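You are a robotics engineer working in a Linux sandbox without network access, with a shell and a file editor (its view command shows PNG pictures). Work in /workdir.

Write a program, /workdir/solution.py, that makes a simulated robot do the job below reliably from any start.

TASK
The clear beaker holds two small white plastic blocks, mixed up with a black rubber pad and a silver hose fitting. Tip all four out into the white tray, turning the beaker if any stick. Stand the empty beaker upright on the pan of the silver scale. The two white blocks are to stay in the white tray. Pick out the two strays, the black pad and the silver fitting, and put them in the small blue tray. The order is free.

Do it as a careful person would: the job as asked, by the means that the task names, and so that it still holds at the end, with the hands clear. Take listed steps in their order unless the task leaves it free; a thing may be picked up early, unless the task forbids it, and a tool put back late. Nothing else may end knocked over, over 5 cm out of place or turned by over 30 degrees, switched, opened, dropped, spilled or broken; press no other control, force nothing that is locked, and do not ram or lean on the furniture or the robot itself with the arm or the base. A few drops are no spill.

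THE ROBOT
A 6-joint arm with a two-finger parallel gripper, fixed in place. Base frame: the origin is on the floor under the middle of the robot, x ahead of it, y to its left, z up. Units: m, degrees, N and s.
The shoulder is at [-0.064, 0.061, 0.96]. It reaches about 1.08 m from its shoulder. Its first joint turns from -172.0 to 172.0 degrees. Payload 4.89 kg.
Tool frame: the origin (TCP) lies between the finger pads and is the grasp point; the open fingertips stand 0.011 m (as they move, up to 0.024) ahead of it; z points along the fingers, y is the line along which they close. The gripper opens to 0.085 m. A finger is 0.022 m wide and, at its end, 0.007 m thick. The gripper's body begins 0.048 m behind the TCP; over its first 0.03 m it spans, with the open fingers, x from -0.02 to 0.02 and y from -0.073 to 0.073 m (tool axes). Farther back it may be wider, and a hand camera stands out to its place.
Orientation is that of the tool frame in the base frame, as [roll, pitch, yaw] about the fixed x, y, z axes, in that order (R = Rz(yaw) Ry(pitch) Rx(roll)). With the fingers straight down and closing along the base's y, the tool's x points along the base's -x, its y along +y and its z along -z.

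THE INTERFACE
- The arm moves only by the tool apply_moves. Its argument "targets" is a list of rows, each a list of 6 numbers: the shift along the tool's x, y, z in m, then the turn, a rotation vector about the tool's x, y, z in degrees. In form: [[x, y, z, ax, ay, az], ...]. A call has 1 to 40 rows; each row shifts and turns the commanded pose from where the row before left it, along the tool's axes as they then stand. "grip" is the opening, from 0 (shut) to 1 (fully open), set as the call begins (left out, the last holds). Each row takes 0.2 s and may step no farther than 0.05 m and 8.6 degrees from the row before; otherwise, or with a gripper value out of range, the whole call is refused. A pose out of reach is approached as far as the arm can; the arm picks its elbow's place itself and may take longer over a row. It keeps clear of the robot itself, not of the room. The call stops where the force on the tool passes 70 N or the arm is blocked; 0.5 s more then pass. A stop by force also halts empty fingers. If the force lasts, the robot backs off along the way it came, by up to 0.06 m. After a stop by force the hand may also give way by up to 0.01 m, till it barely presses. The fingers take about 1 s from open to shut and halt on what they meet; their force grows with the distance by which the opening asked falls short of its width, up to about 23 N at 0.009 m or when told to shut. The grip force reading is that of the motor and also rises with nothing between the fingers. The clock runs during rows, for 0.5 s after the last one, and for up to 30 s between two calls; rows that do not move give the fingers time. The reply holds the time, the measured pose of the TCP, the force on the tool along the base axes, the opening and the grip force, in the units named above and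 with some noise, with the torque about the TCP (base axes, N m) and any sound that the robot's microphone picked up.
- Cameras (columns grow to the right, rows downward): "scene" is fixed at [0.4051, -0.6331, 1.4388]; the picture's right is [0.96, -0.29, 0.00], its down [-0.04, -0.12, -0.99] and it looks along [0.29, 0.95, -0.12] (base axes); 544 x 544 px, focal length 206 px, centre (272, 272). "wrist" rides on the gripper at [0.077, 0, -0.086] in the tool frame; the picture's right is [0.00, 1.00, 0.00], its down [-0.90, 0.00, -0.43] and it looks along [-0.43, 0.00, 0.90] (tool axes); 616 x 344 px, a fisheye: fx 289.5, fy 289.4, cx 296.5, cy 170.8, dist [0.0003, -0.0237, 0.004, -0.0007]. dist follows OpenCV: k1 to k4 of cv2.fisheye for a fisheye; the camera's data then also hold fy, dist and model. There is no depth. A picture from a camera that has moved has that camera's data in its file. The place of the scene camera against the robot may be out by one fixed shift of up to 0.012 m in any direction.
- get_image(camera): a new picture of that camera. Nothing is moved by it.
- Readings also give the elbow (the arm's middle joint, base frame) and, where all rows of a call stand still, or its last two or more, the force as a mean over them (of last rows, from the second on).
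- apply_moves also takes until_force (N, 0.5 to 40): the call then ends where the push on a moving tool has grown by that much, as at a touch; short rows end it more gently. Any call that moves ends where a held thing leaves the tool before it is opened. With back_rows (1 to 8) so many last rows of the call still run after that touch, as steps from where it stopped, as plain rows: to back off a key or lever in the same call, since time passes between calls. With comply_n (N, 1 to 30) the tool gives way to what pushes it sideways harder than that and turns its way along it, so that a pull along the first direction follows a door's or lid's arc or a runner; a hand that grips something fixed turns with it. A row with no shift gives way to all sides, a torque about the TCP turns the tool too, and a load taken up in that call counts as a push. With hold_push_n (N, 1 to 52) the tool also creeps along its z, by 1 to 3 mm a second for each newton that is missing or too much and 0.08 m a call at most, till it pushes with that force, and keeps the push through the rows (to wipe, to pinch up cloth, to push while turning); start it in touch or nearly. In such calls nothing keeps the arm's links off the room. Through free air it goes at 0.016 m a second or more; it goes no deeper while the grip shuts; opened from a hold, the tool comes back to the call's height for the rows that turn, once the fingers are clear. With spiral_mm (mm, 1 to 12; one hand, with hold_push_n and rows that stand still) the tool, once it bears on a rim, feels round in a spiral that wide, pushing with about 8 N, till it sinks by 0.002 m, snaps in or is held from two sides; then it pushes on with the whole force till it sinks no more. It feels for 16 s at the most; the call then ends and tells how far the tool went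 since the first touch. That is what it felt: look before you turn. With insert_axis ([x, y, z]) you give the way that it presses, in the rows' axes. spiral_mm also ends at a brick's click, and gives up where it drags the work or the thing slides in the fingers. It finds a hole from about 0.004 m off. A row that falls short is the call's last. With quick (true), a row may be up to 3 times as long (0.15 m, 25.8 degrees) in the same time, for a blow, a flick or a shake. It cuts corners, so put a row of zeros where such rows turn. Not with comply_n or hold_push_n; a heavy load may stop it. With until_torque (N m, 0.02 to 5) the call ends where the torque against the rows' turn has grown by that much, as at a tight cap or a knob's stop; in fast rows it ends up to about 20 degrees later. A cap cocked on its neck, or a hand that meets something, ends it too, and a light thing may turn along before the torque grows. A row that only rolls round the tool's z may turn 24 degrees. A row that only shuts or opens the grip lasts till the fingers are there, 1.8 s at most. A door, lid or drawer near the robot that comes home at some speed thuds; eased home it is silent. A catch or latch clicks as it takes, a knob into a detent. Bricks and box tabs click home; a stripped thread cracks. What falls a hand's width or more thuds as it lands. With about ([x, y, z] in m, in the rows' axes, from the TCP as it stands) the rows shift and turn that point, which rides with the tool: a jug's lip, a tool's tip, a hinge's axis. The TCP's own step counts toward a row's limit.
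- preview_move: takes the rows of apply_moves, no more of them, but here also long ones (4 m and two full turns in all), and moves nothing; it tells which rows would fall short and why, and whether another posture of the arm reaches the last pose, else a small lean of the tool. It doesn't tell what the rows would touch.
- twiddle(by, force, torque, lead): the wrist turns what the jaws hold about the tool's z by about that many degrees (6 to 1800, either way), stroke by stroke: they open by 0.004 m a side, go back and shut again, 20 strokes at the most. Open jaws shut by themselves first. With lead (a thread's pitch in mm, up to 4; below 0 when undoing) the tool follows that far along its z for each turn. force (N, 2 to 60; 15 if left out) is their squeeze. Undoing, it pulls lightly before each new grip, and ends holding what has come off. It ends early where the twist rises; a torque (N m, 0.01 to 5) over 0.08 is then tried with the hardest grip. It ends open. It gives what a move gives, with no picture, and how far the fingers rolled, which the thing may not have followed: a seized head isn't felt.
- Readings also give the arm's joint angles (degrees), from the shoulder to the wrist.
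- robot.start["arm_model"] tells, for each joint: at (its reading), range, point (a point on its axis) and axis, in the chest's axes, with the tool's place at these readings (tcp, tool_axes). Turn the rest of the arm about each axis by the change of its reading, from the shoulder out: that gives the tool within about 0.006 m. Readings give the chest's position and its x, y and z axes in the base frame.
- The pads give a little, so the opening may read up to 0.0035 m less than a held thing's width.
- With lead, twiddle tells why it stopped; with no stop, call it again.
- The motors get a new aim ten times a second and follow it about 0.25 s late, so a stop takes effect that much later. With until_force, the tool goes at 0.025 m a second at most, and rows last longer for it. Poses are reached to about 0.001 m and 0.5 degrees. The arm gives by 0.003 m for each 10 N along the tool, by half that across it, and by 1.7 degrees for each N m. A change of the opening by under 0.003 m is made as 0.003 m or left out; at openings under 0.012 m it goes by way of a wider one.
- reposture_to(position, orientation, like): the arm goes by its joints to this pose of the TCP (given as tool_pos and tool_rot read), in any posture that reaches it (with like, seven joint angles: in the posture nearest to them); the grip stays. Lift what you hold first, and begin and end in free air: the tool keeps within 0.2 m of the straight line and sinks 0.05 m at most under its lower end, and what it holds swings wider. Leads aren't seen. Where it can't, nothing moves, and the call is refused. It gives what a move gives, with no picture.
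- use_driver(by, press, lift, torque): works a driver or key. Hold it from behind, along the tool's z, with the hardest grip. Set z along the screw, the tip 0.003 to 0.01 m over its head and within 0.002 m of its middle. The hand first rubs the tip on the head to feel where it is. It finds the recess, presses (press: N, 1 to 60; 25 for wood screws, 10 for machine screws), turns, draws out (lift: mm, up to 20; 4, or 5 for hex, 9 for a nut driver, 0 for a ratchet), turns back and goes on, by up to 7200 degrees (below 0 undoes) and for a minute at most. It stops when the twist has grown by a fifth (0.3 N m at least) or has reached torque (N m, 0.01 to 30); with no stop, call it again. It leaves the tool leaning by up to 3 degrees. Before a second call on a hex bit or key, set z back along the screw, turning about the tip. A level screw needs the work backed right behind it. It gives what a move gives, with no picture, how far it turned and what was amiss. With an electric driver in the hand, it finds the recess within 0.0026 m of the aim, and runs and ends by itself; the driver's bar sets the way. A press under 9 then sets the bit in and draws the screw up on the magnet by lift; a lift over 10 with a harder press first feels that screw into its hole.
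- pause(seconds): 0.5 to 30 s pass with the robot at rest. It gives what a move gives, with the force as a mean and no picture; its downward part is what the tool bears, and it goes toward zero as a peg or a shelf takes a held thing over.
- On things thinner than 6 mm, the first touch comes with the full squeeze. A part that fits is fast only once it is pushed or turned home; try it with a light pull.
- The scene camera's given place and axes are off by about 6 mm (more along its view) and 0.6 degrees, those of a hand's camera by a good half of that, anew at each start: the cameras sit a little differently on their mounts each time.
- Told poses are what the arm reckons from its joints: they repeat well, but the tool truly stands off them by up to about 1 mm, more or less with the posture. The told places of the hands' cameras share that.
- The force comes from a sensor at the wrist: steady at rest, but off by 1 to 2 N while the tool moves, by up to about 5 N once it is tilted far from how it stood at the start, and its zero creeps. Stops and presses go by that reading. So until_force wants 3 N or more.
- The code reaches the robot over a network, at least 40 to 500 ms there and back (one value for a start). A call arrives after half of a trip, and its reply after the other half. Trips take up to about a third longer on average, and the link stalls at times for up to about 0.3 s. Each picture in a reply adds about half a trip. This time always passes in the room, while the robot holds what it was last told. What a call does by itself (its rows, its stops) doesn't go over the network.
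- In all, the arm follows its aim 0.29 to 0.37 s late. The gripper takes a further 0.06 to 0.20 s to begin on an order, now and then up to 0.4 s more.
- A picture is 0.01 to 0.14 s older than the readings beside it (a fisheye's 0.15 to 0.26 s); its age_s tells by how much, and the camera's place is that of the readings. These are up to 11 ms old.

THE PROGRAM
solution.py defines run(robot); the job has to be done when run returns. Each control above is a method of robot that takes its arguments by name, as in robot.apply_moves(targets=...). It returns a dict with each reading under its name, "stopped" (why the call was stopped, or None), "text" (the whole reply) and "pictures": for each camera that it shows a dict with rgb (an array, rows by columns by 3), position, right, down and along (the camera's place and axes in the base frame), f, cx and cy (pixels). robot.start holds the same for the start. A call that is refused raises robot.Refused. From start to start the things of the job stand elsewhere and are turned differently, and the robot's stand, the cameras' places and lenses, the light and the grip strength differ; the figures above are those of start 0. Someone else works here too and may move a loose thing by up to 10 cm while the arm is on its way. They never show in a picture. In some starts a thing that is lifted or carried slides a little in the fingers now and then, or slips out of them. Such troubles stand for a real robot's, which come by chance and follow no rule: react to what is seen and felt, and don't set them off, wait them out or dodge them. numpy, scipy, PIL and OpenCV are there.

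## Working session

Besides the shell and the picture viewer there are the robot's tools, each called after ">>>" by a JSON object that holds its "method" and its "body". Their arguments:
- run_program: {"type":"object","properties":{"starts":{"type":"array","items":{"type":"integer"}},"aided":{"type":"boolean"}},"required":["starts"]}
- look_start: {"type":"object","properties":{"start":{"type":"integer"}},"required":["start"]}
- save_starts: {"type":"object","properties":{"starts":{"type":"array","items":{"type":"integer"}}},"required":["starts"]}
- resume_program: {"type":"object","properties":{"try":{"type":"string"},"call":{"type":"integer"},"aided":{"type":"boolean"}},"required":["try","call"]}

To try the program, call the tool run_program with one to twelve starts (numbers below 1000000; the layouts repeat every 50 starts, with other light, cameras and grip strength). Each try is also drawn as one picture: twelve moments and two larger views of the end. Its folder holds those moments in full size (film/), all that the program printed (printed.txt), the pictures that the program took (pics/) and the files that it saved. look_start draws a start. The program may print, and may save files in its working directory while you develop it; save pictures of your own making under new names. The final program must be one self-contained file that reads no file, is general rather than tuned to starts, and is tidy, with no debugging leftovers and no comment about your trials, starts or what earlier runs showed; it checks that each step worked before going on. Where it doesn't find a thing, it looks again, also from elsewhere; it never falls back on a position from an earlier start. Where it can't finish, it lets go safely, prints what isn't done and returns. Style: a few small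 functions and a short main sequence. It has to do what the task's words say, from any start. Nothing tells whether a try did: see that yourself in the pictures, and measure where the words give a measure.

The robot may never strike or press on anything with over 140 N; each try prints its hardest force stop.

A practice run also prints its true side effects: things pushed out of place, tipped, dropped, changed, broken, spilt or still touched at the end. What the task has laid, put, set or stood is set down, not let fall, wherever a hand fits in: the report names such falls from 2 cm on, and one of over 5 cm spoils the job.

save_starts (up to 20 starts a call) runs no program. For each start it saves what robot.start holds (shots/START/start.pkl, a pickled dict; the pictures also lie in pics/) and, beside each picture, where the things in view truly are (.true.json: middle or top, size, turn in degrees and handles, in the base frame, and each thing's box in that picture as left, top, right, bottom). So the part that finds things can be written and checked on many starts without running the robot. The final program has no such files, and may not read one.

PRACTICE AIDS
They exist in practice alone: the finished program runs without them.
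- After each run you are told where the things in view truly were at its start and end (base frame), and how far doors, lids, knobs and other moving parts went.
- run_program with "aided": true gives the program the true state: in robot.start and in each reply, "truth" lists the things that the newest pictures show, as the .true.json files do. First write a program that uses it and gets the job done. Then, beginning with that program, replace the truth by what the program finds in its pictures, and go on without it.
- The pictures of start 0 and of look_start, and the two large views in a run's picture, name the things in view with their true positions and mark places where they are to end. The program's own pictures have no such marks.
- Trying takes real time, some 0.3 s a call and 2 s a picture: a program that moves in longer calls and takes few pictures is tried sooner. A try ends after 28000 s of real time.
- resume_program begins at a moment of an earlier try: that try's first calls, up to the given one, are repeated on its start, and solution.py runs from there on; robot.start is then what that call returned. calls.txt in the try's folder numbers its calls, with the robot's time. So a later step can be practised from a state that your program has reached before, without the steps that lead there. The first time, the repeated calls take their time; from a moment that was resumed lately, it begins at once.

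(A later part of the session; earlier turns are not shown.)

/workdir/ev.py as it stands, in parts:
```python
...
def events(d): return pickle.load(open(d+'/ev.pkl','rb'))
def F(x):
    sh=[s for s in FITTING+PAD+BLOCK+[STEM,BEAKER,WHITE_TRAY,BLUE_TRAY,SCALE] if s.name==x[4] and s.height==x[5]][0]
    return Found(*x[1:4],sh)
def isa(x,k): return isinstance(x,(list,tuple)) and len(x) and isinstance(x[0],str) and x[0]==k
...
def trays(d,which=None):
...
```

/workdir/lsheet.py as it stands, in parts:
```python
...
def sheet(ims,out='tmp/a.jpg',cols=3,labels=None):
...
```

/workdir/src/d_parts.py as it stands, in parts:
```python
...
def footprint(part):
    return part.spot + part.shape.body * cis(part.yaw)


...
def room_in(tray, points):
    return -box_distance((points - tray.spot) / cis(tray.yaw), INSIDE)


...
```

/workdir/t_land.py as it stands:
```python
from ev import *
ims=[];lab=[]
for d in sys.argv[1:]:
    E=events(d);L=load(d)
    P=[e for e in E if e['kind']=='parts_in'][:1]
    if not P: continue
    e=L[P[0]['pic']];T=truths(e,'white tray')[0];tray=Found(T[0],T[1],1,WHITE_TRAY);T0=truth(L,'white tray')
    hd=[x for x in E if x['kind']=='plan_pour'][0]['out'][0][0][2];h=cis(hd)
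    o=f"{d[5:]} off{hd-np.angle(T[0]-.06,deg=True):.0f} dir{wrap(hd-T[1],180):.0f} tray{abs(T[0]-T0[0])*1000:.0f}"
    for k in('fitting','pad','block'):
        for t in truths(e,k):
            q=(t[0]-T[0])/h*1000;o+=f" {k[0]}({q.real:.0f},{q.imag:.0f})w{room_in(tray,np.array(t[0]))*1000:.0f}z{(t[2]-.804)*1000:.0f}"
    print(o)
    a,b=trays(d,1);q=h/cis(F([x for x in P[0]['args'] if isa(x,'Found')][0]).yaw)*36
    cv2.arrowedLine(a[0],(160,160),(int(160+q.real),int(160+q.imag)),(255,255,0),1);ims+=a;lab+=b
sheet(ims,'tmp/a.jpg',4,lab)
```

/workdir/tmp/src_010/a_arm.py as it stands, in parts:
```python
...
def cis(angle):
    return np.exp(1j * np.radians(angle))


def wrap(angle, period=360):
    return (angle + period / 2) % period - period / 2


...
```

>>> {"method": "run_program", "body": {"starts": [0,2,3,4,15,17,18,19]}}

```text
start 0: the program ran to its end; ended at 341 s after 143 calls; force stops 0; side effects: none; picture: runs/013_start0/film.png
truly, at the start (base frame, m): lab beaker middle [0.37, 0.375, 0.847], turned 14.0 degrees; weighing tray middle [0.636, 0.187, 0.817], turned -90.0 degrees; bench scale pan top [0.528, 0.57, 0.818], turned -45.0 degrees; weighing tray top [0.636, 0.187, 0.804], turned -90.0 degrees; spacer tray middle [0.871, -0.007, 0.807], turned -43.0 degrees; parts bin middle [-0.092, 0.785, 1.093], turned 135.0 degrees
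truly, at the end (base frame, m): lab beaker middle [0.524, 0.562, 0.865], turned 41.0 degrees; weighing tray middle [0.638, 0.185, 0.817], turned -90.0 degrees; bench scale pan top [0.528, 0.57, 0.818], turned -45.0 degrees; guide block middle [0.596, 0.222, 0.813], turned 138.0 degrees; weighing tray top [0.638, 0.185, 0.804], turned -90.0 degrees; guide block middle [0.667, 0.125, 0.813], turned -42.0 degrees; spare clamp pad middle [0.89, 0.012, 0.809], turned 104.0 degrees; spacer tray middle [0.868, 0.0, 0.807], turned -42.0 degrees; hose fitting middle [0.683, 0.144, 0.811], turned 15.0 degrees; tester power switch middle [0.8, 0.303, 0.864], turned to 60.0 degrees (shut 0.0, open 60.0); mode dial middle [0.849, 0.255, 0.864], turned to 0.0 degrees (shut 0.0, open 120.0); print button middle [0.743, 0.4, 0.89], slid to -0.0 (shut 0.0, open 0.004); reset button middle [0.884, 0.184, 0.86], slid to -0.0 (shut 0.0, open 0.004); printer switch middle [0.708, 0.446, 0.895], turned to 60.0 degrees (shut 0.0, open 60.0); bench scale tare button middle [0.493, 0.457, 0.819], slid to -0.0 (shut 0.0, open 0.002); start button middle [0.925, 0.143, 0.86], slid to -0.0 (shut 0.0, open 0.004)
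truly, parts that move: bench scale tare button slides from 0 (shut) to 2 (open) mm: -0 at the start, -0 to -0 on the way, -0 at the end; emergency stop button slides from 0 (shut) to 8 (open) mm: 0 at the start, 0 to 0 on the way, 0 at the end; tester power switch turns from 0 (shut) to 60 (open) degrees: 60 at the start, 60 to 60 on the way, 60 at the end; start button slides from 0 (shut) to 4 (open) mm: -0 at the start, -0 to -0 on the way, -0 at the end; reset button slides from 0 (shut) to 4 (open) mm: -0 at the start, -0 to -0 on the way, -0 at the end; mode dial turns from 0 (shut) to 120 (open) degrees: 0 at the start, 0 to 0 on the way, 0 at the end; alcohol dispenser dish slides from 0 (shut) to 12 (open) mm: -0 at the start, -0 to -0 on the way, -0 at the end; printer switch turns from 0 (shut) to 60 (open) degrees: 60 at the start, 60 to 60 on the way, 60 at the end
trouble: the fingers did not get down between the parts
trouble: the fingers did not get down between the parts
Stopped, because the fitting could not be moved. Not done: move the strays to the blue tray; leave just the two blocks in the white tray; leave the beaker on the pan

start 2: the program ran to its end; ended at 368 s after 146 calls; force stops 0; side effects: none; picture: runs/013_start2/film.png
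truly, at the start (base frame, m): lab beaker middle [0.506, 0.361, 0.847], turned -36.0 degrees; weighing tray middle [0.818, 0.132, 0.817], turned 53.0 degrees; bench scale pan top [0.561, 0.603, 0.818], turned -45.0 degrees; weighing tray top [0.818, 0.132, 0.804], turned 53.0 degrees; spacer tray middle [0.892, -0.072, 0.807], turned -164.0 degrees
truly, at the end (base frame, m): lab beaker middle [0.56, 0.601, 0.865], turned -25.0 degrees; weighing tray middle [0.818, 0.132, 0.817], turned 54.0 degrees; bench scale pan top [0.561, 0.603, 0.818], turned -45.0 degrees; guide block middle [0.853, 0.101, 0.813], turned -10.0 degrees; weighing tray top [0.818, 0.132, 0.804], turned 54.0 degrees; guide block middle [0.829, 0.182, 0.812], turned -150.0 degrees; spacer tray middle [0.892, -0.072, 0.807], turned -164.0 degrees; bench scale middle [0.548, 0.59, 0.809], turned -45.0 degrees; printer switch middle [0.743, 0.482, 0.895], turned to 60.0 degrees (shut 0.0, open 60.0); bench scale tare button middle [0.526, 0.491, 0.819], slid to -0.0 (shut 0.0, open 0.002); alcohol dispenser dish middle [0.721, 0.834, 0.882], slid to -0.0 (shut 0.0, open 0.012); antistatic brush middle [0.767, 0.682, 0.817], turned -145.0 degrees; print button middle [0.779, 0.435, 0.89], slid to -0.0 (shut 0.0, open 0.004); alcohol dispenser middle [0.721, 0.834, 0.84], turned 135.0 degrees; label roll middle [0.825, 0.521, 0.833], turned 135.0 degrees; tester power switch middle [0.836, 0.338, 0.864], turned to 60.0 degrees (shut 0.0, open 60.0)
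truly, parts that move: bench scale tare button slides from 0 (shut) to 2 (open) mm: -0 at the start, -0 to -0 on the way, -0 at the end; reset button slides from 0 (shut) to 4 (open) mm: -0 at the start, -0 to -0 on the way, -0 at the end; emergency stop button slides from 0 (shut) to 8 (open) mm: 0 at the start, 0 to 0 on the way, 0 at the end; mode dial turns from 0 (shut) to 120 (open) degrees: 0 at the start, 0 to 0 on the way, 0 at the end; tester power switch turns from 0 (shut) to 60 (open) degrees: 60 at the start, 60 to 60 on the way, 60 at the end; start button slides from 0 (shut) to 4 (open) mm: -0 at the start, -0 to -0 on the way, -0 at the end; alcohol dispenser dish slides from 0 (shut) to 12 (open) mm: -0 at the start, -0 to -0 on the way, -0 at the end; printer switch turns from 0 (shut) to 60 (open) degrees: 60 at the start, 60 to 60 on the way, 60 at the end

start 3: the program ran to its end; ended at 454 s after 161 calls; force stops 0; side effects: none; picture: runs/013_start3/film.png
truly, at the start (base frame, m): lab beaker middle [0.52, 0.187, 0.847], turned -81.0 degrees; weighing tray middle [0.759, 0.005, 0.817], turned 34.0 degrees; bench scale pan top [0.578, 0.479, 0.818], turned -45.0 degrees; guide block middle [0.513, 0.197, 0.809], turned -81.0 degrees; weighing tray top [0.759, 0.005, 0.804], turned 34.0 degrees; guide block middle [0.537, 0.192, 0.809], turned -81.0 degrees; spare clamp pad middle [0.539, 0.175, 0.819], turned -81.0 degrees; spacer tray middle [1.022, -0.301, 0.807], turned -131.0 degrees; hose fitting middle [0.514, 0.172, 0.815], turned -81.0 degrees; bench scale tare button middle [0.544, 0.367, 0.819], slid to -0.0 (shut 0.0, open 0.002); printer switch middle [0.779, 0.375, 0.895], turned to 60.0 degrees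 (shut 0.0, open 60.0); print button middle [0.814, 0.329, 0.89], slid to -0.0 (shut 0.0, open 0.004); bench scale middle [0.566, 0.467, 0.809], turned -45.0 degrees; tester power switch middle [0.871, 0.232, 0.864], turned to 60.0 degrees (shut 0.0, open 60.0)
truly, at the end (base frame, m): lab beaker middle [0.575, 0.478, 0.865], turned -39.0 degrees; weighing tray middle [0.759, 0.005, 0.817], turned 34.0 degrees; bench scale pan top [0.578, 0.479, 0.818], turned -45.0 degrees; guide block middle [0.817, 0.014, 0.809], turned 29.0 degrees; weighing tray top [0.759, 0.005, 0.804], turned 34.0 degrees; guide block middle [0.76, -0.013, 0.812], turned -76.0 degrees; spacer tray middle [1.021, -0.303, 0.807], turned -131.0 degrees; bench scale middle [0.566, 0.467, 0.809], turned -45.0 degrees; printer switch middle [0.779, 0.375, 0.895], turned to 60.0 degrees (shut 0.0, open 60.0); bench scale tare button middle [0.544, 0.367, 0.819], slid to -0.0 (shut 0.0, open 0.002); antistatic brush middle [0.785, 0.559, 0.817], turned -145.0 degrees; print button middle [0.814, 0.329, 0.89], slid to -0.0 (shut 0.0, open 0.004); alcohol dispenser dish middle [0.757, 0.728, 0.882], slid to -0.0 (shut 0.0, open 0.012); label roll middle [0.861, 0.415, 0.833], turned 135.0 degrees; alcohol dispenser middle [0.757, 0.728, 0.84], turned 135.0 degrees; tester power switch middle [0.871, 0.232, 0.864], turned to 60.0 degrees (shut 0.0, open 60.0)
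truly, parts that move: bench scale tare button slides from 0 (shut) to 2 (open) mm: -0 at the start, -0 to -0 on the way, -0 at the end; printer switch turns from 0 (shut) to 60 (open) degrees: 60 at the start, 60 to 60 on the way, 60 at the end; print button slides from 0 (shut) to 4 (open) mm: -0 at the start, -0 to -0 on the way, -0 at the end; tester power switch turns from 0 (shut) to 60 (open) degrees: 60 at the start, 60 to 60 on the way, 60 at the end; emergency stop button slides from 0 (shut) to 8 (open) mm: 0 at the start, 0 to 0 on the way, 0 at the end; start button slides from 0 (shut) to 4 (open) mm: -0 at the start, -0 to -0 on the way, -0 at the end; reset button slides from 0 (shut) to 4 (open) mm: -0 at the start, -0 to -0 on the way, -0 at the end; alcohol dispenser dish slides from 0 (shut) to 12 (open) mm: -0 at the start, -0 to -0 on the way, -0 at the end
trouble: stopped in row 17: the held thing left the tool; the commanded pose is now the measured on

start 4: the program ran to its end; ended at 154 s after 57 calls; force stops 0; side effects: beaker tipped; beaker is still touched; picture: runs/013_start4/film.png
truly, at the start (base frame, m): lab beaker middle [0.47, 0.183, 0.847], turned -36.0 degrees; weighing tray middle [0.841, -0.131, 0.817], turned 98.0 degrees; bench scale pan top [0.655, 0.516, 0.818], turned -45.0 degrees; weighing tray top [0.841, -0.131, 0.804], turned 98.0 degrees; spacer tray middle [0.993, -0.327, 0.807], turned -27.0 degrees
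truly, at the end (base frame, m): lab beaker middle [-0.121, -0.742, 1.033], turned -137.0 degrees; weighing tray middle [0.841, -0.131, 0.817], turned 98.0 degrees; bench scale pan top [0.655, 0.516, 0.818], turned -45.0 degrees; weighing tray top [0.841, -0.131, 0.804], turned 98.0 degrees; spacer tray middle [0.993, -0.327, 0.807], turned -27.0 degrees
truly, parts that move: fan rotor turns from 0 (shut) to 360 (open) degrees: 0 at the start, 0 to 0 on the way, 0 at the end; alcohol dispenser dish slides from 0 (shut) to 12 (open) mm: -0 at the start, -0 to -0 on the way, -0 at the end; emergency stop button slides from 0 (shut) to 8 (open) mm: 0 at the start, 0 to 0 on the way, 0 at the end; start button slides from 0 (shut) to 4 (open) mm: -0 at the start, -0 to -0 on the way, -0 at the end; printer switch turns from 0 (shut) to 60 (open) degrees: 60 at the start, 60 to 60 on the way, 60 at the end; print button slides from 0 (shut) to 4 (open) mm: -0 at the start, -0 to -0 on the way, -0 at the end; tester power switch turns from 0 (shut) to 60 (open) degrees: 60 at the start, 60 to 60 on the way, 60 at the end; ioniser switch turns from 0 (shut) to 60 (open) degrees: 0 at the start, 0 to 0 on the way, 0 at the end
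trouble: the arm fell short
Stopped, because the arm fell short. Not done: tip the beaker out; stand it on the scale; get all four parts into the white tray; move the strays to the blue tray; leave just the two blocks in the white tray; leave the beaker on the pan

start 15: the program ran to its end; ended at 288 s after 123 calls; force stops 0; side effects: none; picture: runs/013_start15/film.png
truly, at the start (base frame, m): lab beaker middle [0.591, 0.206, 0.847], turned -142.0 degrees; weighing tray middle [0.677, 0.073, 0.817], turned -150.0 degrees; bench scale pan top [0.566, 0.605, 0.818], turned -45.0 degrees; weighing tray top [0.677, 0.073, 0.804], turned -150.0 degrees; spacer tray middle [0.977, -0.04, 0.807], turned 49.0 degrees; parts bin middle [-0.057, 0.75, 1.093], turned 135.0 degrees; bench scale tare button middle [0.532, 0.492, 0.819], slid to -0.0 (shut 0.0, open 0.002)
truly, at the end (base frame, m): weighing tray middle [0.677, 0.072, 0.817], turned -150.0 degrees; guide block middle [0.998, -0.057, 0.809], turned 5.0 degrees; weighing tray top [0.677, 0.072, 0.804], turned -150.0 degrees; guide block middle [0.708, 0.086, 0.809], turned 20.0 degrees; spare clamp pad middle [0.671, 0.102, 0.809], turned -146.0 degrees; spacer tray middle [0.969, -0.046, 0.807], turned 51.0 degrees; hose fitting middle [0.967, -0.032, 0.811], turned -163.0 degrees; tester power switch middle [0.836, 0.267, 0.864], turned to 60.0 degrees (shut 0.0, open 60.0); mode dial middle [0.884, 0.219, 0.864], turned to 0.0 degrees (shut 0.0, open 120.0); reset button middle [0.919, 0.148, 0.86], slid to -0.0 (shut 0.0, open 0.004); emergency stop button middle [1.001, 0.159, 0.878], slid to 0.0 (shut 0.0, open 0.008)
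truly, parts that move: bench scale tare button slides from 0 (shut) to 2 (open) mm: -0 at the start, -0 to -0 on the way, -0 at the end; emergency stop button slides from 0 (shut) to 8 (open) mm: 0 at the start, 0 to 0 on the way, 0 at the end; mode dial turns from 0 (shut) to 120 (open) degrees: 0 at the start, 0 to 0 on the way, 0 at the end; tester power switch turns from 0 (shut) to 60 (open) degrees: 60 at the start, 60 to 60 on the way, 60 at the end; start button slides from 0 (shut) to 4 (open) mm: -0 at the start, -0 to -0 on the way, -0 at the end; reset button slides from 0 (shut) to 4 (open) mm: -0 at the start, -0 to -0 on the way, -0 at the end; alcohol dispenser dish slides from 0 (shut) to 12 (open) mm: -0 at the start, -0 to -0 on the way, -0 at the end; printer switch turns from 0 (shut) to 60 (open) degrees: 60 at the start, 60 to 60 on the way, 60 at the end
Stopped, because the white tray shows ['pad', 'block', 'block']. Not done: leave just the two blocks in the white tray; leave the beaker on the pan

start 17: the program ran to its end; ended at 313 s after 128 calls; force stops 0; side effects: none; picture: runs/013_start17/film.png
truly, at the start (base frame, m): lab beaker middle [0.463, 0.242, 0.847], turned -160.0 degrees; weighing tray middle [0.613, 0.103, 0.817], turned -71.0 degrees; bench scale pan top [0.586, 0.585, 0.818], turned -45.0 degrees; weighing tray top [0.613, 0.103, 0.804], turned -71.0 degrees; spacer tray middle [1.0, -0.214, 0.807], turned -41.0 degrees
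truly, at the end (base frame, m): lab beaker middle [0.587, 0.584, 0.865], turned -113.0 degrees; weighing tray middle [0.614, 0.102, 0.817], turned -71.0 degrees; bench scale pan top [0.586, 0.585, 0.818], turned -45.0 degrees; guide block middle [0.605, 0.103, 0.809], turned -152.0 degrees; weighing tray top [0.614, 0.102, 0.804], turned -71.0 degrees; guide block middle [0.634, 0.071, 0.809], turned -125.0 degrees; spacer tray middle [0.99, -0.216, 0.807], turned -35.0 degrees; printer switch middle [0.708, 0.446, 0.895], turned to 60.0 degrees (shut 0.0, open 60.0); bench scale middle [0.573, 0.572, 0.809], turned -45.0 degrees; alcohol dispenser dish middle [0.686, 0.799, 0.882], slid to -0.0 (shut 0.0, open 0.012); bench scale tare button middle [0.552, 0.472, 0.819], slid to -0.0 (shut 0.0, open 0.002); print button middle [0.743, 0.4, 0.89], slid to -0.0 (shut 0.0, open 0.004); antistatic brush middle [0.793, 0.664, 0.817], turned -145.0 degrees; alcohol dispenser middle [0.686, 0.799, 0.84], turned 135.0 degrees; label roll middle [0.79, 0.486, 0.833], turned 135.0 degrees; tester power switch middle [0.8, 0.303, 0.864], turned to 60.0 degrees (shut 0.0, open 60.0)
truly, parts that move: reset button slides from 0 (shut) to 4 (open) mm: -0 at the start, -0 to -0 on the way, -0 at the end; emergency stop button slides from 0 (shut) to 8 (open) mm: 0 at the start, 0 to 0 on the way, 0 at the end; start button slides from 0 (shut) to 4 (open) mm: -0 at the start, -0 to -0 on the way, -0 at the end; alcohol dispenser dish slides from 0 (shut) to 12 (open) mm: -0 at the start, -0 to -0 on the way, -0 at the end; bench scale tare button slides from 0 (shut) to 2 (open) mm: -0 at the start, -0 to -0 on the way, -0 at the end; printer switch turns from 0 (shut) to 60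 (open) degrees: 60 at the start, 60 to 60 on the way, 60 at the end; print button slides from 0 (shut) to 4 (open) mm: -0 at the start, -0 to -0 on the way, -0 at the end; tester power switch turns from 0 (shut) to 60 (open) degrees: 60 at the start, 60 to 60 on the way, 60 at the end

start 18: the program ran to its end; ended at 497 s after 165 calls; force stops 0; side effects: none; picture: runs/013_start18/film.png
truly, at the start (base frame, m): lab beaker middle [0.554, 0.17, 0.847], turned 62.0 degrees; weighing tray middle [0.735, -0.028, 0.817], turned 24.0 degrees; bench scale pan top [0.594, 0.577, 0.818], turned -45.0 degrees; guide block middle [0.554, 0.158, 0.809], turned 62.0 degrees; weighing tray top [0.735, -0.028, 0.804], turned 24.0 degrees; guide block middle [0.538, 0.176, 0.809], turned 62.0 degrees; spare clamp pad middle [0.546, 0.191, 0.819], turned 62.0 degrees; spacer tray middle [0.894, 0.054, 0.807], turned 54.0 degrees; hose fitting middle [0.568, 0.179, 0.815], turned 62.0 degrees; tester power switch middle [0.8, 0.303, 0.864], turned to 60.0 degrees (shut 0.0, open 60.0); print button middle [0.743, 0.4, 0.89], slid to -0.0 (shut 0.0, open 0.004); mode dial middle [0.849, 0.255, 0.864], turned to 0.0 degrees (shut 0.0, open 120.0); reset button middle [0.884, 0.184, 0.86], slid to -0.0 (shut 0.0, open 0.004); printer switch middle [0.708, 0.446, 0.895], turned to 60.0 degrees (shut 0.0, open 60.0)
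truly, at the end (base frame, m): lab beaker middle [0.591, 0.566, 0.865], turned 98.0 degrees; weighing tray middle [0.735, -0.029, 0.817], turned 24.0 degrees; bench scale pan top [0.594, 0.577, 0.818], turned -45.0 degrees; guide block middle [0.731, -0.078, 0.809], turned 95.0 degrees; weighing tray top [0.735, -0.029, 0.804], turned 24.0 degrees; guide block middle [0.7, -0.072, 0.812], turned -98.0 degrees; spare clamp pad middle [0.744, -0.055, 0.819], turned 109.0 degrees; spacer tray middle [0.894, 0.054, 0.807], turned 54.0 degrees; hose fitting middle [0.763, -0.065, 0.811], turned 24.0 degrees; reset button middle [0.884, 0.184, 0.86], slid to -0.0 (shut 0.0, open 0.004); plug-in relay middle [1.061, 0.007, 0.81], turned 135.0 degrees; tester power switch middle [0.8, 0.303, 0.864], turned to 60.0 degrees (shut 0.0, open 60.0); relay tray middle [1.089, 0.0, 0.809], turned 135.0 degrees; plug-in relay middle [1.117, -0.007, 0.81], turned 135.0 degrees; print button middle [0.743, 0.4, 0.89], slid to -0.0 (shut 0.0, open 0.004)
truly, parts that move: tester power switch turns from 0 (shut) to 60 (open) degrees: 60 at the start, 60 to 60 on the way, 60 at the end; print button slides from 0 (shut) to 4 (open) mm: -0 at the start, -0 to -0 on the way, -0 at the end; mode dial turns from 0 (shut) to 120 (open) degrees: 0 at the start, 0 to 0 on the way, 0 at the end; reset button slides from 0 (shut) to 4 (open) mm: -0 at the start, -0 to -0 on the way, -0 at the end; printer switch turns from 0 (shut) to 60 (open) degrees: 60 at the start, 60 to 60 on the way, 60 at the end; emergency stop button slides from 0 (shut) to 8 (open) mm: 0 at the start, 0 to 0 on the way, 0 at the end; start button slides from 0 (shut) to 4 (open) mm: -0 at the start, -0 to -0 on the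 way, -0 at the end; alcohol dispenser dish slides from 0 (shut) to 12 (open) mm: -0 at the start, -0 to -0 on the way, -0 at the end
trouble: the fingers did not get down between the parts
trouble: the fingers did not get down between the parts
Stopped, because the fitting and the pad could not be moved. Not done: move the strays to the blue tray; leave just the two blocks in the white tray; leave the beaker on the pan

start 19: the program ran to its end; ended at 284 s after 117 calls; force stops 0; side effects: none; picture: runs/013_start19/film.png
truly, at the start (base frame, m): lab beaker middle [0.435, 0.228, 0.847], turned 121.0 degrees; weighing tray middle [0.795, -0.078, 0.817], turned -55.0 degrees; bench scale pan top [0.607, 0.508, 0.818], turned -45.0 degrees; weighing tray top [0.795, -0.078, 0.804], turned -55.0 degrees; spacer tray middle [0.96, -0.014, 0.807], turned -141.0 degrees; parts bin middle [-0.021, 0.714, 1.093], turned 135.0 degrees
truly, at the end (base frame, m): lab beaker middle [0.618, 0.508, 0.865], turned 163.0 degrees; weighing tray middle [0.795, -0.079, 0.817], turned -55.0 degrees; guide block middle [0.801, -0.108, 0.813], turned 93.0 degrees; weighing tray top [0.795, -0.079, 0.804], turned -55.0 degrees; guide block middle [0.855, -0.1, 0.812], turned 148.0 degrees; spare clamp pad middle [0.981, -0.03, 0.809], turned -88.0 degrees; spacer tray middle [0.96, -0.015, 0.807], turned -141.0 degrees; hose fitting middle [0.79, -0.147, 0.815], turned -5.0 degrees; reset button middle [0.955, 0.113, 0.86], slid to -0.0 (shut 0.0, open 0.004); start button middle [0.996, 0.072, 0.86], slid to -0.0 (shut 0.0, open 0.004); mode dial middle [0.919, 0.184, 0.864], turned to 0.0 degrees (shut 0.0, open 120.0); tester power switch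 middle [0.871, 0.232, 0.864], turned to 60.0 degrees (shut 0.0, open 60.0); emergency stop button middle [1.036, 0.124, 0.878], slid to 0.0 (shut 0.0, open 0.008); plug-in relay middle [1.131, -0.064, 0.81], turned 135.0 degrees; relay tray middle [1.16, -0.071, 0.809], turned 135.0 degrees
truly, parts that move: bench scale tare button slides from 0 (shut) to 2 (open) mm: -0 at the start, -0 to -0 on the way, -0 at the end; emergency stop button slides from 0 (shut) to 8 (open) mm: 0 at the start, 0 to 0 on the way, 0 at the end; mode dial turns from 0 (shut) to 120 (open) degrees: 0 at the start, 0 to 0 on the way, 0 at the end; tester power switch turns from 0 (shut) to 60 (open) degrees: 60 at the start, 60 to 60 on the way, 60 at the end; printer switch turns from 0 (shut) to 60 (open) degrees: 60 at the start, 60 to 60 on the way, 60 at the end; start button slides from 0 (shut) to 4 (open) mm: -0 at the start, -0 to -0 on the way, -0 at the end; reset button slides from 0 (shut) to 4 (open) mm: -0 at the start, -0 to -0 on the way, -0 at the end; print button slides from 0 (shut) to 4 (open) mm: -0 at the start, -0 to -0 on the way, -0 at the end
trouble: the fingers did not get down between the parts
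Stopped, because the fitting could not be moved. Not done: move the strays to the blue tray; leave just the two blocks in the white tray; leave the beaker on the pan
```

```bash
cd /workdir && python t_land.py runs/013_start{0,2,3,15,17,18,19}; cp tmp/a.jpg tmp/b.jpg; python ev.py p runs/013_start{0,15,18,19,3,4}
```

```text
== runs/013_start0
  check_hold 1.25;  plan_pour -70;  shows_through_beaker True;  check_hold 1.33;   #61 t152 attempts/weigh/stand_beaker/feel/follow {'until_force': 4} z0.8842 w70.1 f[-1.7 -0.8 -0.5] stopped in row 22: the force on the tool changed by as much 
  is_on_pan True;
  parts pic19 fitting7:0.82 pad6:0.89 block17:0.96 block17:0.92;
  parts pic20 fitting7:0.83 pad6:0.86 block17:0.96 block17:0.92;  move_aside block merit5.0 w9 o18 ;  pick block merit5.0 w9 o18 10.4;
  parts pic21 fitting7:0.83 pad6:0.81 block17:0.95 block17:0.92;  pick pad merit3.7 w15 o24 14.4;  covered_in 42;   #105 t262 sort_strays/move_to_blue/set_down/feel/follow {'until_force': 4} z0.8303 w14.4 f[ 0.7 -0.4 -0.2] stopped in row 14: the force on the tool changed by as much 
  covered_in 225;
  parts pic24 fitting7:0.85 block17:0.95 block17:0.92;  pick fitting merit-3.5 w22 o26 Trouble the fingers did not get down between the parts;   #119 t292 sort_strays/move_to_blue/pick/lower/feel/follow {'until_force': 4} z0.8453 w25.9 f[0.9 0.5 0.7] stopped in row 11: the force on the tool changed by as much 
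  trouble the fingers did not get down between the parts;  covered_in 226;
  parts pic26 fitting7:0.87 block17:0.95 block17:0.92;  pick fitting merit-3.6 w23 o27 Trouble the fingers did not get down between the parts;   #132 t324 sort_strays/move_to_blue/pick/lower/feel/follow {'until_force': 4} z0.8584 w27.2 f[ 0.6 -0.6  0.4] stopped in row 5: the force on the tool changed by as much a
  trouble the fingers did not get down between the parts;  covered_in 225;
  parts pic28 fitting7:0.85 block17:0.96 block17:0.93;
== runs/013_start15
  check_hold 1.3;  plan_pour -65;  shows_through_beaker True;  check_hold 1.45;   #61 t155 attempts/weigh/stand_beaker/feel/follow {'until_force': 4} z0.8848 w68.7 f[-1.   0.4  5.2] stopped in row 22: the force on the tool changed by as much 
  is_on_pan True;
  parts pic19 fitting7:0.92 pad9:0.73 block10:0.98 block17:0.82;
  parts pic20 fitting7:0.92 pad9:0.74 block10:0.97 block17:0.86;  pick pad merit3.9 w14 o23 15.9;  covered_in 0;  covered_in 398;
  parts pic23 fitting7:0.92 pad6:0.92 block10:0.97 block17:0.75;  pick fitting merit2.6 w22 o31 22.8;  covered_in 408;   #111 t274 sort_strays/move_to_blue/set_down/feel/follow {'until_force': 4} z0.8345 w22.8 f[0.1 0.4 2.7] stopped in row 14: the force on the tool changed by as much 
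  covered_in 677;
  parts pic26 pad6:0.94 block10:0.97 block10:0.68;
== runs/013_start18
  check_hold 1.52;  plan_pour -65;  shows_through_beaker True;  check_hold 1.4;   #61 t166 attempts/weigh/stand_beaker/feel/follow {'until_force': 4} z0.8857 w70.1 f[-1.3 -0.3  1. ] stopped in row 22: the force on the tool changed by as much 
  is_on_pan True;
  parts pic19 fitting7:0.86 pad9:0.61 block10:0.97 block17:0.96;
  parts pic20 fitting7:0.87 pad9:0.61 block10:0.97 block17:0.96;  pick pad merit5.2 w3 o12 Trouble the fingers did not get down between the parts;   #82 t222 sort_strays/move_to_blue/pick/lower/feel/follow {'until_force': 4} z0.8573 w12.4 f[ 0.5 -0.9  1.4] stopped in row 13: the force on the tool changed by as much 
  trouble the fingers did not get down between the parts;  covered_in 0;
  parts pic22 fitting7:0.87 pad9:0.66 block10:0.98 block17:0.96;  pick fitting merit-0.7 w15 o19 Trouble the fingers did not get down between the parts;   #97 t267 sort_strays/move_to_blue/pick/lower/feel/follow {'until_force': 4} z0.8346 w19.2 f[-0.1 -0.5 -0.2] stopped in row 15: the force on the tool changed by as much 
  trouble the fingers did not get down between the parts;  covered_in 0;
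  parts pic24 fitting7:0.86 pad9:0.64 block10:0.97 block17:0.96;  shove_apart merit4.4 l35 ;
  parts pic25 fitting7:0.87 pad9:0.65 block10:0.97 block17:0.96;  shove_apart merit4.3 l35 ;
  parts pic26 fitting7:0.86 pad9:0.65 block10:0.97 block17:0.96;  shove_apart merit3.9 l35 ;
  parts pic27 fitting7:0.86 pad9:0.65 block10:0.97 block17:0.97;  shove_apart merit3.9 l35 ;
  parts pic28 fitting7:0.87 pad9:0.65 block10:0.97 block17:0.97;  shove_apart merit3.5 l35 ;
  parts pic29 fitting7:0.87 pad9:0.65 block10:0.97 block17:0.96;  shove_apart merit3.1 l35 ;
== runs/013_start19
  check_hold 1.55;  plan_pour -79;  shows_through_beaker True;  check_hold 1.45;   #61 t164 attempts/weigh/stand_beaker/feel/follow {'until_force': 4} z0.8899 w67.7 f[0.2 5.1 0.6] stopped in row 20: the force on the tool changed by as much 
  is_on_pan True;
  parts pic19 fitting23:0.81 pad6:0.95 block17:0.97 block17:0.95;
  parts pic20 fitting23:0.79 pad6:0.95 block17:0.97 block17:0.95;  pick pad merit5.5 w14 o23 13.9;  covered_in 0;  covered_in 229;
  parts pic23 fitting23:0.78 block17:0.97 block17:0.96;  pick fitting merit-4.6 w16 o20 Trouble the fingers did not get down between the parts;   #103 t263 sort_strays/move_to_blue/pick/lower/feel/follow {'until_force': 4} z0.8586 w20.1 f[0.  0.2 0.4] stopped in row 6: the force on the tool changed by as much a
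  trouble the fingers did not get down between the parts;  covered_in 229;
  parts pic25 fitting23:0.80 block17:0.97 block17:0.95;
== runs/013_start3
  check_hold 1.49;  plan_pour -72;  shows_through_beaker True;  check_hold 1.43;   #61 t179 attempts/weigh/stand_beaker/feel/follow {'until_force': 4} z0.8904 w70.0 f[0.6 1.5 2. ] stopped in row 20: the force on the tool changed by as much 
  is_on_pan True;
  parts pic19 fitting7:0.88 pad6:0.94 block17:0.97 block10:0.97;
  parts pic20 fitting7:0.85 pad6:0.93 block10:0.97 block17:0.96;  pick pad merit5.3 w3 o12 4.8;  covered_in 0;   #90 t262 sort_strays/move_to_blue/set_down/feel/follow {'until_force': 4} z0.8302 w4.4 f[0.3 2.3 1.5] stopped in row 14: the force on the tool changed by as much 
  covered_in 222;
  parts pic23 fitting7:0.86 block10:0.97 block17:0.96;  pick fitting merit2.9 w15 o24 14.0;   #107 t308 sort_strays/move_to_blue/locate/look/travel/go/follow {} z0.8744 w0.0 f[0.2 0.5 0.4] stopped in row 17: the held thing left the tool; the command
  trouble stopped in row 17: the held thing left the tool; the commanded pose is now the measured one;  covered_in 224;
  parts pic25 block10:0.97 block17:0.96;
  parts pic26 block10:0.97 block17:0.93;
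  parts pic27 block10:0.96 block17:0.80;  find_lost ('Found', np.complex128(0.8118071354968172-0.08437484684353191j), np.float64(39.637845676977975), np.float64(0.8590834872289217), 'fitting', 0.007);  pick fitting merit5.3 w15 o24 15.9;  covered_in 218;  covered_in 484;
  parts pic31 block17:0.97 block10:0.96;  is_on_pan True;
== runs/013_start4
  pour Trouble the arm fell short;  check_hold 1.04;  trouble the arm fell short;Traceback (most recent call last):
  File "/workdir/t_land.py", line 7, in <module>
    e=L[P[0]['pic']];T=truths(e,'white tray')[0];tray=Found(T[0],T[1],1,WHITE_TRAY);T0=truth(L,'white tray')
                       ~~~~~~~~~~~~~~~~~~~~~~^^^
IndexError: list index out of range
```

View /workdir/tmp/a.jpg

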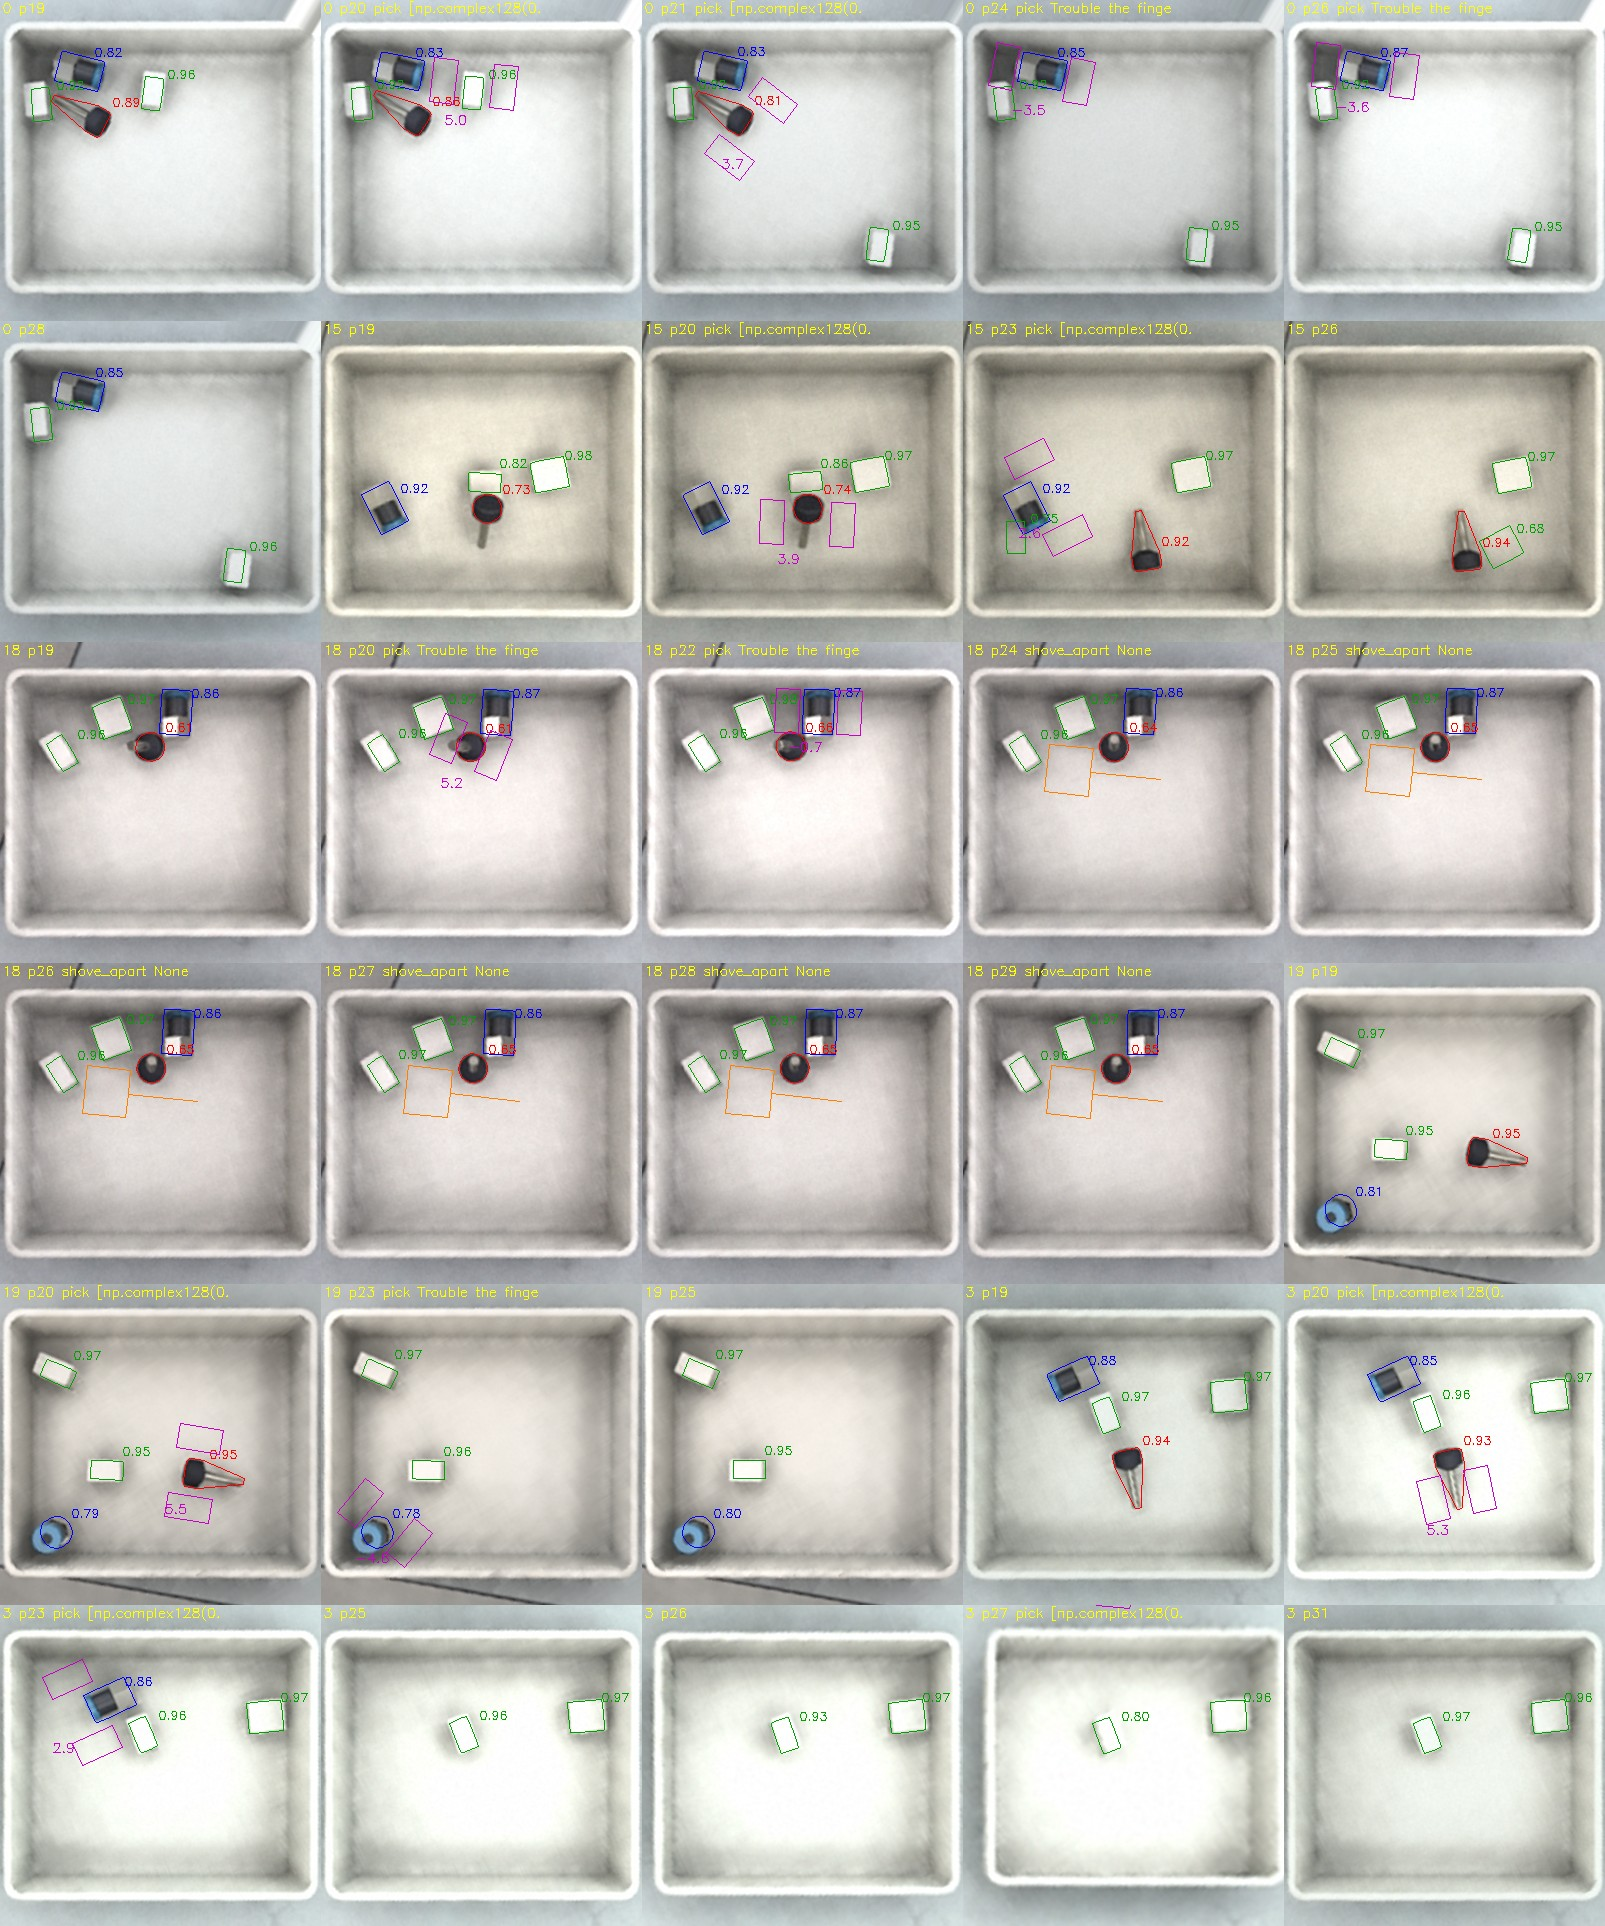

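```bash
cd /workdir
cat > t_land.py <<'E'
from ev import *
ims=[];lab=[]
for d in sys.argv[1:]:
    E=events(d)
    P=[e for e in E if e['kind']=='parts_in'][:1]
    if not P: continue
    tray=F([x for x in P[0]['args'] if isa(x,'Found')][0])
    hd=[x for x in E if x['kind']=='plan_pour'][0]['out'][0][0][2];h=cis(hd)
    o=f"{d[5:]} dir{wrap(hd-tray.yaw,180):.0f}"
    for p in map(F,P[0]['out']):
        q=(footprint(p).mean()-tray.spot)/h*1000;o+=f" {p.shape.name[0]}{p.shape.height*1000:.0f}({q.real:.0f},{q.imag:.0f})w{room_in(tray,footprint(p)).min()*1000:.0f}"
    print(o)
    a,b=trays(d,1);q=h/cis(tray.yaw)*36
    cv2.arrowedLine(a[0],(160,160),(int(160+q.real),int(160+q.imag)),(255,255,0),1);ims+=a;lab+=b
sheet(ims,'tmp/a.jpg',4,lab)
E
python t_land.py runs/013_start{0,2,3,15,17,18,19}; cat t_drag.py; python - <<'E'
from ev import *
for e in events('runs/013_start4'):
    if e['kind']=='match': print(e['name'],e['at'][-30:],[(np.round(x[0],3),round(x[2],2)) for x in e['out'][:3]])
for e in events('runs/013_start4')[-12:]:
    if e['kind']=='move': print(e['n'],e['at'],e['rows'],e['tool_pos'],e['joint angles'],e['text'][:200])
E
```

```text
013_start0 dir44 f7(60,4)w1 p6(42,-9)w11 b17(26,21)w14 b17(62,-21)w1
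013_start2 dir55 f7(47,1)w4 p9(10,2)w39 b17(25,-24)w23 b17(40,23)w1
013_start3 dir79 f7(37,-19)w12 p6(-13,1)w24 b17(16,-6)w32 b10(14,56)w4
013_start15 dir-84 f7(-18,-46)w6 p9(-13,4)w35 b10(7,34)w22 b17(-0,2)w51
013_start17 dir21 f7(-25,27)w19 p6(2,14)w30 b10(36,-5)w19 b10(-7,-6)w38
013_start18 dir-86 f7(46,5)w-1 p9(27,-7)w21 b10(40,-27)w3 b17(21,-51)w9
013_start19 dir-25 f23(65,-17)w5 p6(-13,-23)w24 b17(31,54)w6 b17(30,-0)w31
from ev import *
for d in sys.argv[1:]:
    E=events(d);L=load(d);pic=0
    for i,e in enumerate(E):
        if e['kind'] in('pick','drag_free') and truths(L[e['pic']],'white tray'):
            T=truths(L[e['pic']],'white tray')[0];tray=Found(T[0],T[1],1,WHITE_TRAY)
            m=[x for x in E[i:] if x['kind']=='move' and 'feel' in x['at']][0]
            R=Rotation.from_euler('xyz',m['tool_rot'],degrees=True);p=np.array(m['tool_pos'])
            c=p+R.apply([[x,y*(m['width']/2+.007),TIP] for x in(-.011,.011) for y in(-1,1)]);c=c[:,0]+1j*c[:,1]
            mid=p+R.apply([[x,y*(m['width']/2+.014),TIP] for x in(-.011,.011) for y in(-1,1)]);mid=mid[:,0]+1j*mid[:,1]
            nx=[l for l in L[e['pic']+1:] if truths(l,'white tray')]
            T2=truths(nx[0],'white tray')[0] if nx else T
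            o=f"{d[5:]} {e['kind'][:4]} wall {room_in(tray,c).min()*1000:.1f}/{room_in(tray,mid).min()*1000:.1f} tipz {(p[2]-TIP-.804)*1000:.1f} traymoved {abs(T2[0]-T[0])*1000:.0f}"
            if e['kind']=='drag_free' and nx:
                f=[x for x in e['args'] if isa(x,'Found')][0];nm=f[4];a=truths(L[e['pic']],nm);b=truths(nx[0],nm)
                m2=E[E.index(m)+1]
                w=np.array(m2['tool_pos'])-p;w=complex(w[0],w[1])
                o+=f" {nm}{f[5]*1000:.0f} way {abs(w)*1000:.0f} off-axis {wrap(np.angle(w,deg=True)-f[2]):.0f} moved {abs(b[0][0]-a[0][0])*1000 if a and b else -1:.0f}"
            if e['kind']=='drag_free' or room_in(tray,mid).min()<.006: print(o)
blue tray attempts/survey [(np.complex128(0.989-0.328j), np.float64(0.9)), (np.complex128(-0.294+0.93j), np.float64(0.41)), (np.complex128(-0.354+0.961j), np.float64(0.36))]
blue tray ttempts/survey/confirms/locate [(np.complex128(0.991-0.327j), np.float64(0.95))]
scale attempts/survey [(np.complex128(0.984+0.567j), np.float64(0.59)), (np.complex128(0.642+0.501j), np.float64(0.55)), (np.complex128(-0.402-0.744j), np.float64(0.43))]
scale ttempts/survey/confirms/locate [(np.complex128(0.986+0.57j), np.float64(0.44)), (np.complex128(0.997+0.662j), np.float64(0.17)), (np.complex128(1.058+0.456j), np.float64(0.08))]
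scale ttempts/survey/confirms/locate [(np.complex128(0.643+0.504j), np.float64(0.4)), (np.complex128(0.746+0.476j), np.float64(0.07)), (np.complex128(0.65+0.38j), np.float64(0.01))]
white tray attempts/survey [(np.complex128(-0.076-1.071j), np.float64(0.27)), (np.complex128(-0.119-0.919j), np.float64(0.26)), (np.complex128(-0.488-0.581j), np.float64(0.25))]
white tray ttempts/survey/confirms/locate [(np.complex128(-0.143-1.179j), np.float64(0.17)), (np.complex128(-0.153-1.026j), np.float64(0.12))]
white tray ttempts/survey/confirms/locate [(np.complex128(-0.202-0.96j), np.float64(0.1)), (np.complex128(-0.096-1.045j), np.float64(0.08)), (np.complex128(-0.157-0.801j), np.float64(0.02))]
beaker attempts/survey [(np.complex128(0.471+0.182j), np.float64(0.7)), (np.complex128(-0.296-0.75j), np.float64(0.38)), (np.complex128(-0.224-0.824j), np.float64(0.35))]
beaker ttempts/survey/confirms/locate [(np.complex128(0.471+0.182j), np.float64(0.88)), (np.complex128(0.505+0.124j), np.float64(0.19)), (np.complex128(0.415+0.214j), np.float64(0.17))]
beaker tempts/pour/take_beaker/locate [(np.complex128(0.471+0.182j), np.float64(0.9)), (np.complex128(0.514+0.13j), np.float64(0.18)), (np.complex128(0.428+0.216j), np.float64(0.16))]
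47 attempts/pour/take_beaker/locate/look/view/picture 1 [0.4942, 0.1924, 0.9682] [7.5, 0.7, 0.0, 115.8, 116.4, 89.9, -16.7] 
49 attempts/pour/take_beaker/go/follow 16 [0.4313, 0.201, 0.895] [33.4, 20.7, 0.0, 146.2, 202.6, 134.9, 44.6] 
50 attempts/pour/take_beaker/feel/follow 12 [0.4673, 0.1838, 0.8659] [27.6, 29.4, 0.0, 144.1, 213.7, 131.3, 38.1] 
51 attempts/pour/take_beaker/grip 1 [0.4675, 0.1841, 0.8661] [27.7, 29.7, 0.0, 144.0, 213.9, 131.7, 38.1] 
52 attempts/pour/take_beaker/go/follow 6 [0.4678, 0.1832, 0.9506] [27.6, 11.1, 0.0, 143.0, 194.5, 131.6, 37.9] 
53 attempts/pour/take_beaker/check_hold/view/picture 1 [0.4679, 0.1832, 0.9508] [27.6, 11.1, 0.0, 143.0, 194.5, 131.6, 37.9] 
55 attempts/pour/past_beaker/locate/look/travel/go/follow 40 [0.1696, -0.7092, 1.0273] [-90.7, 24.7, 0.0, 81.3, 119.4, 93.7, 14.8] 
56 attempts/pour/past_beaker/locate/look/travel/go/follow 14 [-0.1281, -0.7525, 1.0404] [-113.6, 36.7, 0.0, 57.4, 98.9, 91.3, 9.5] 
57 attempts/let_go/let_go/go/follow 2 [-0.1279, -0.7526, 1.0468] [-113.7, 36.4, 0.0, 56.9, 98.4, 90.9, 9.4] 
```

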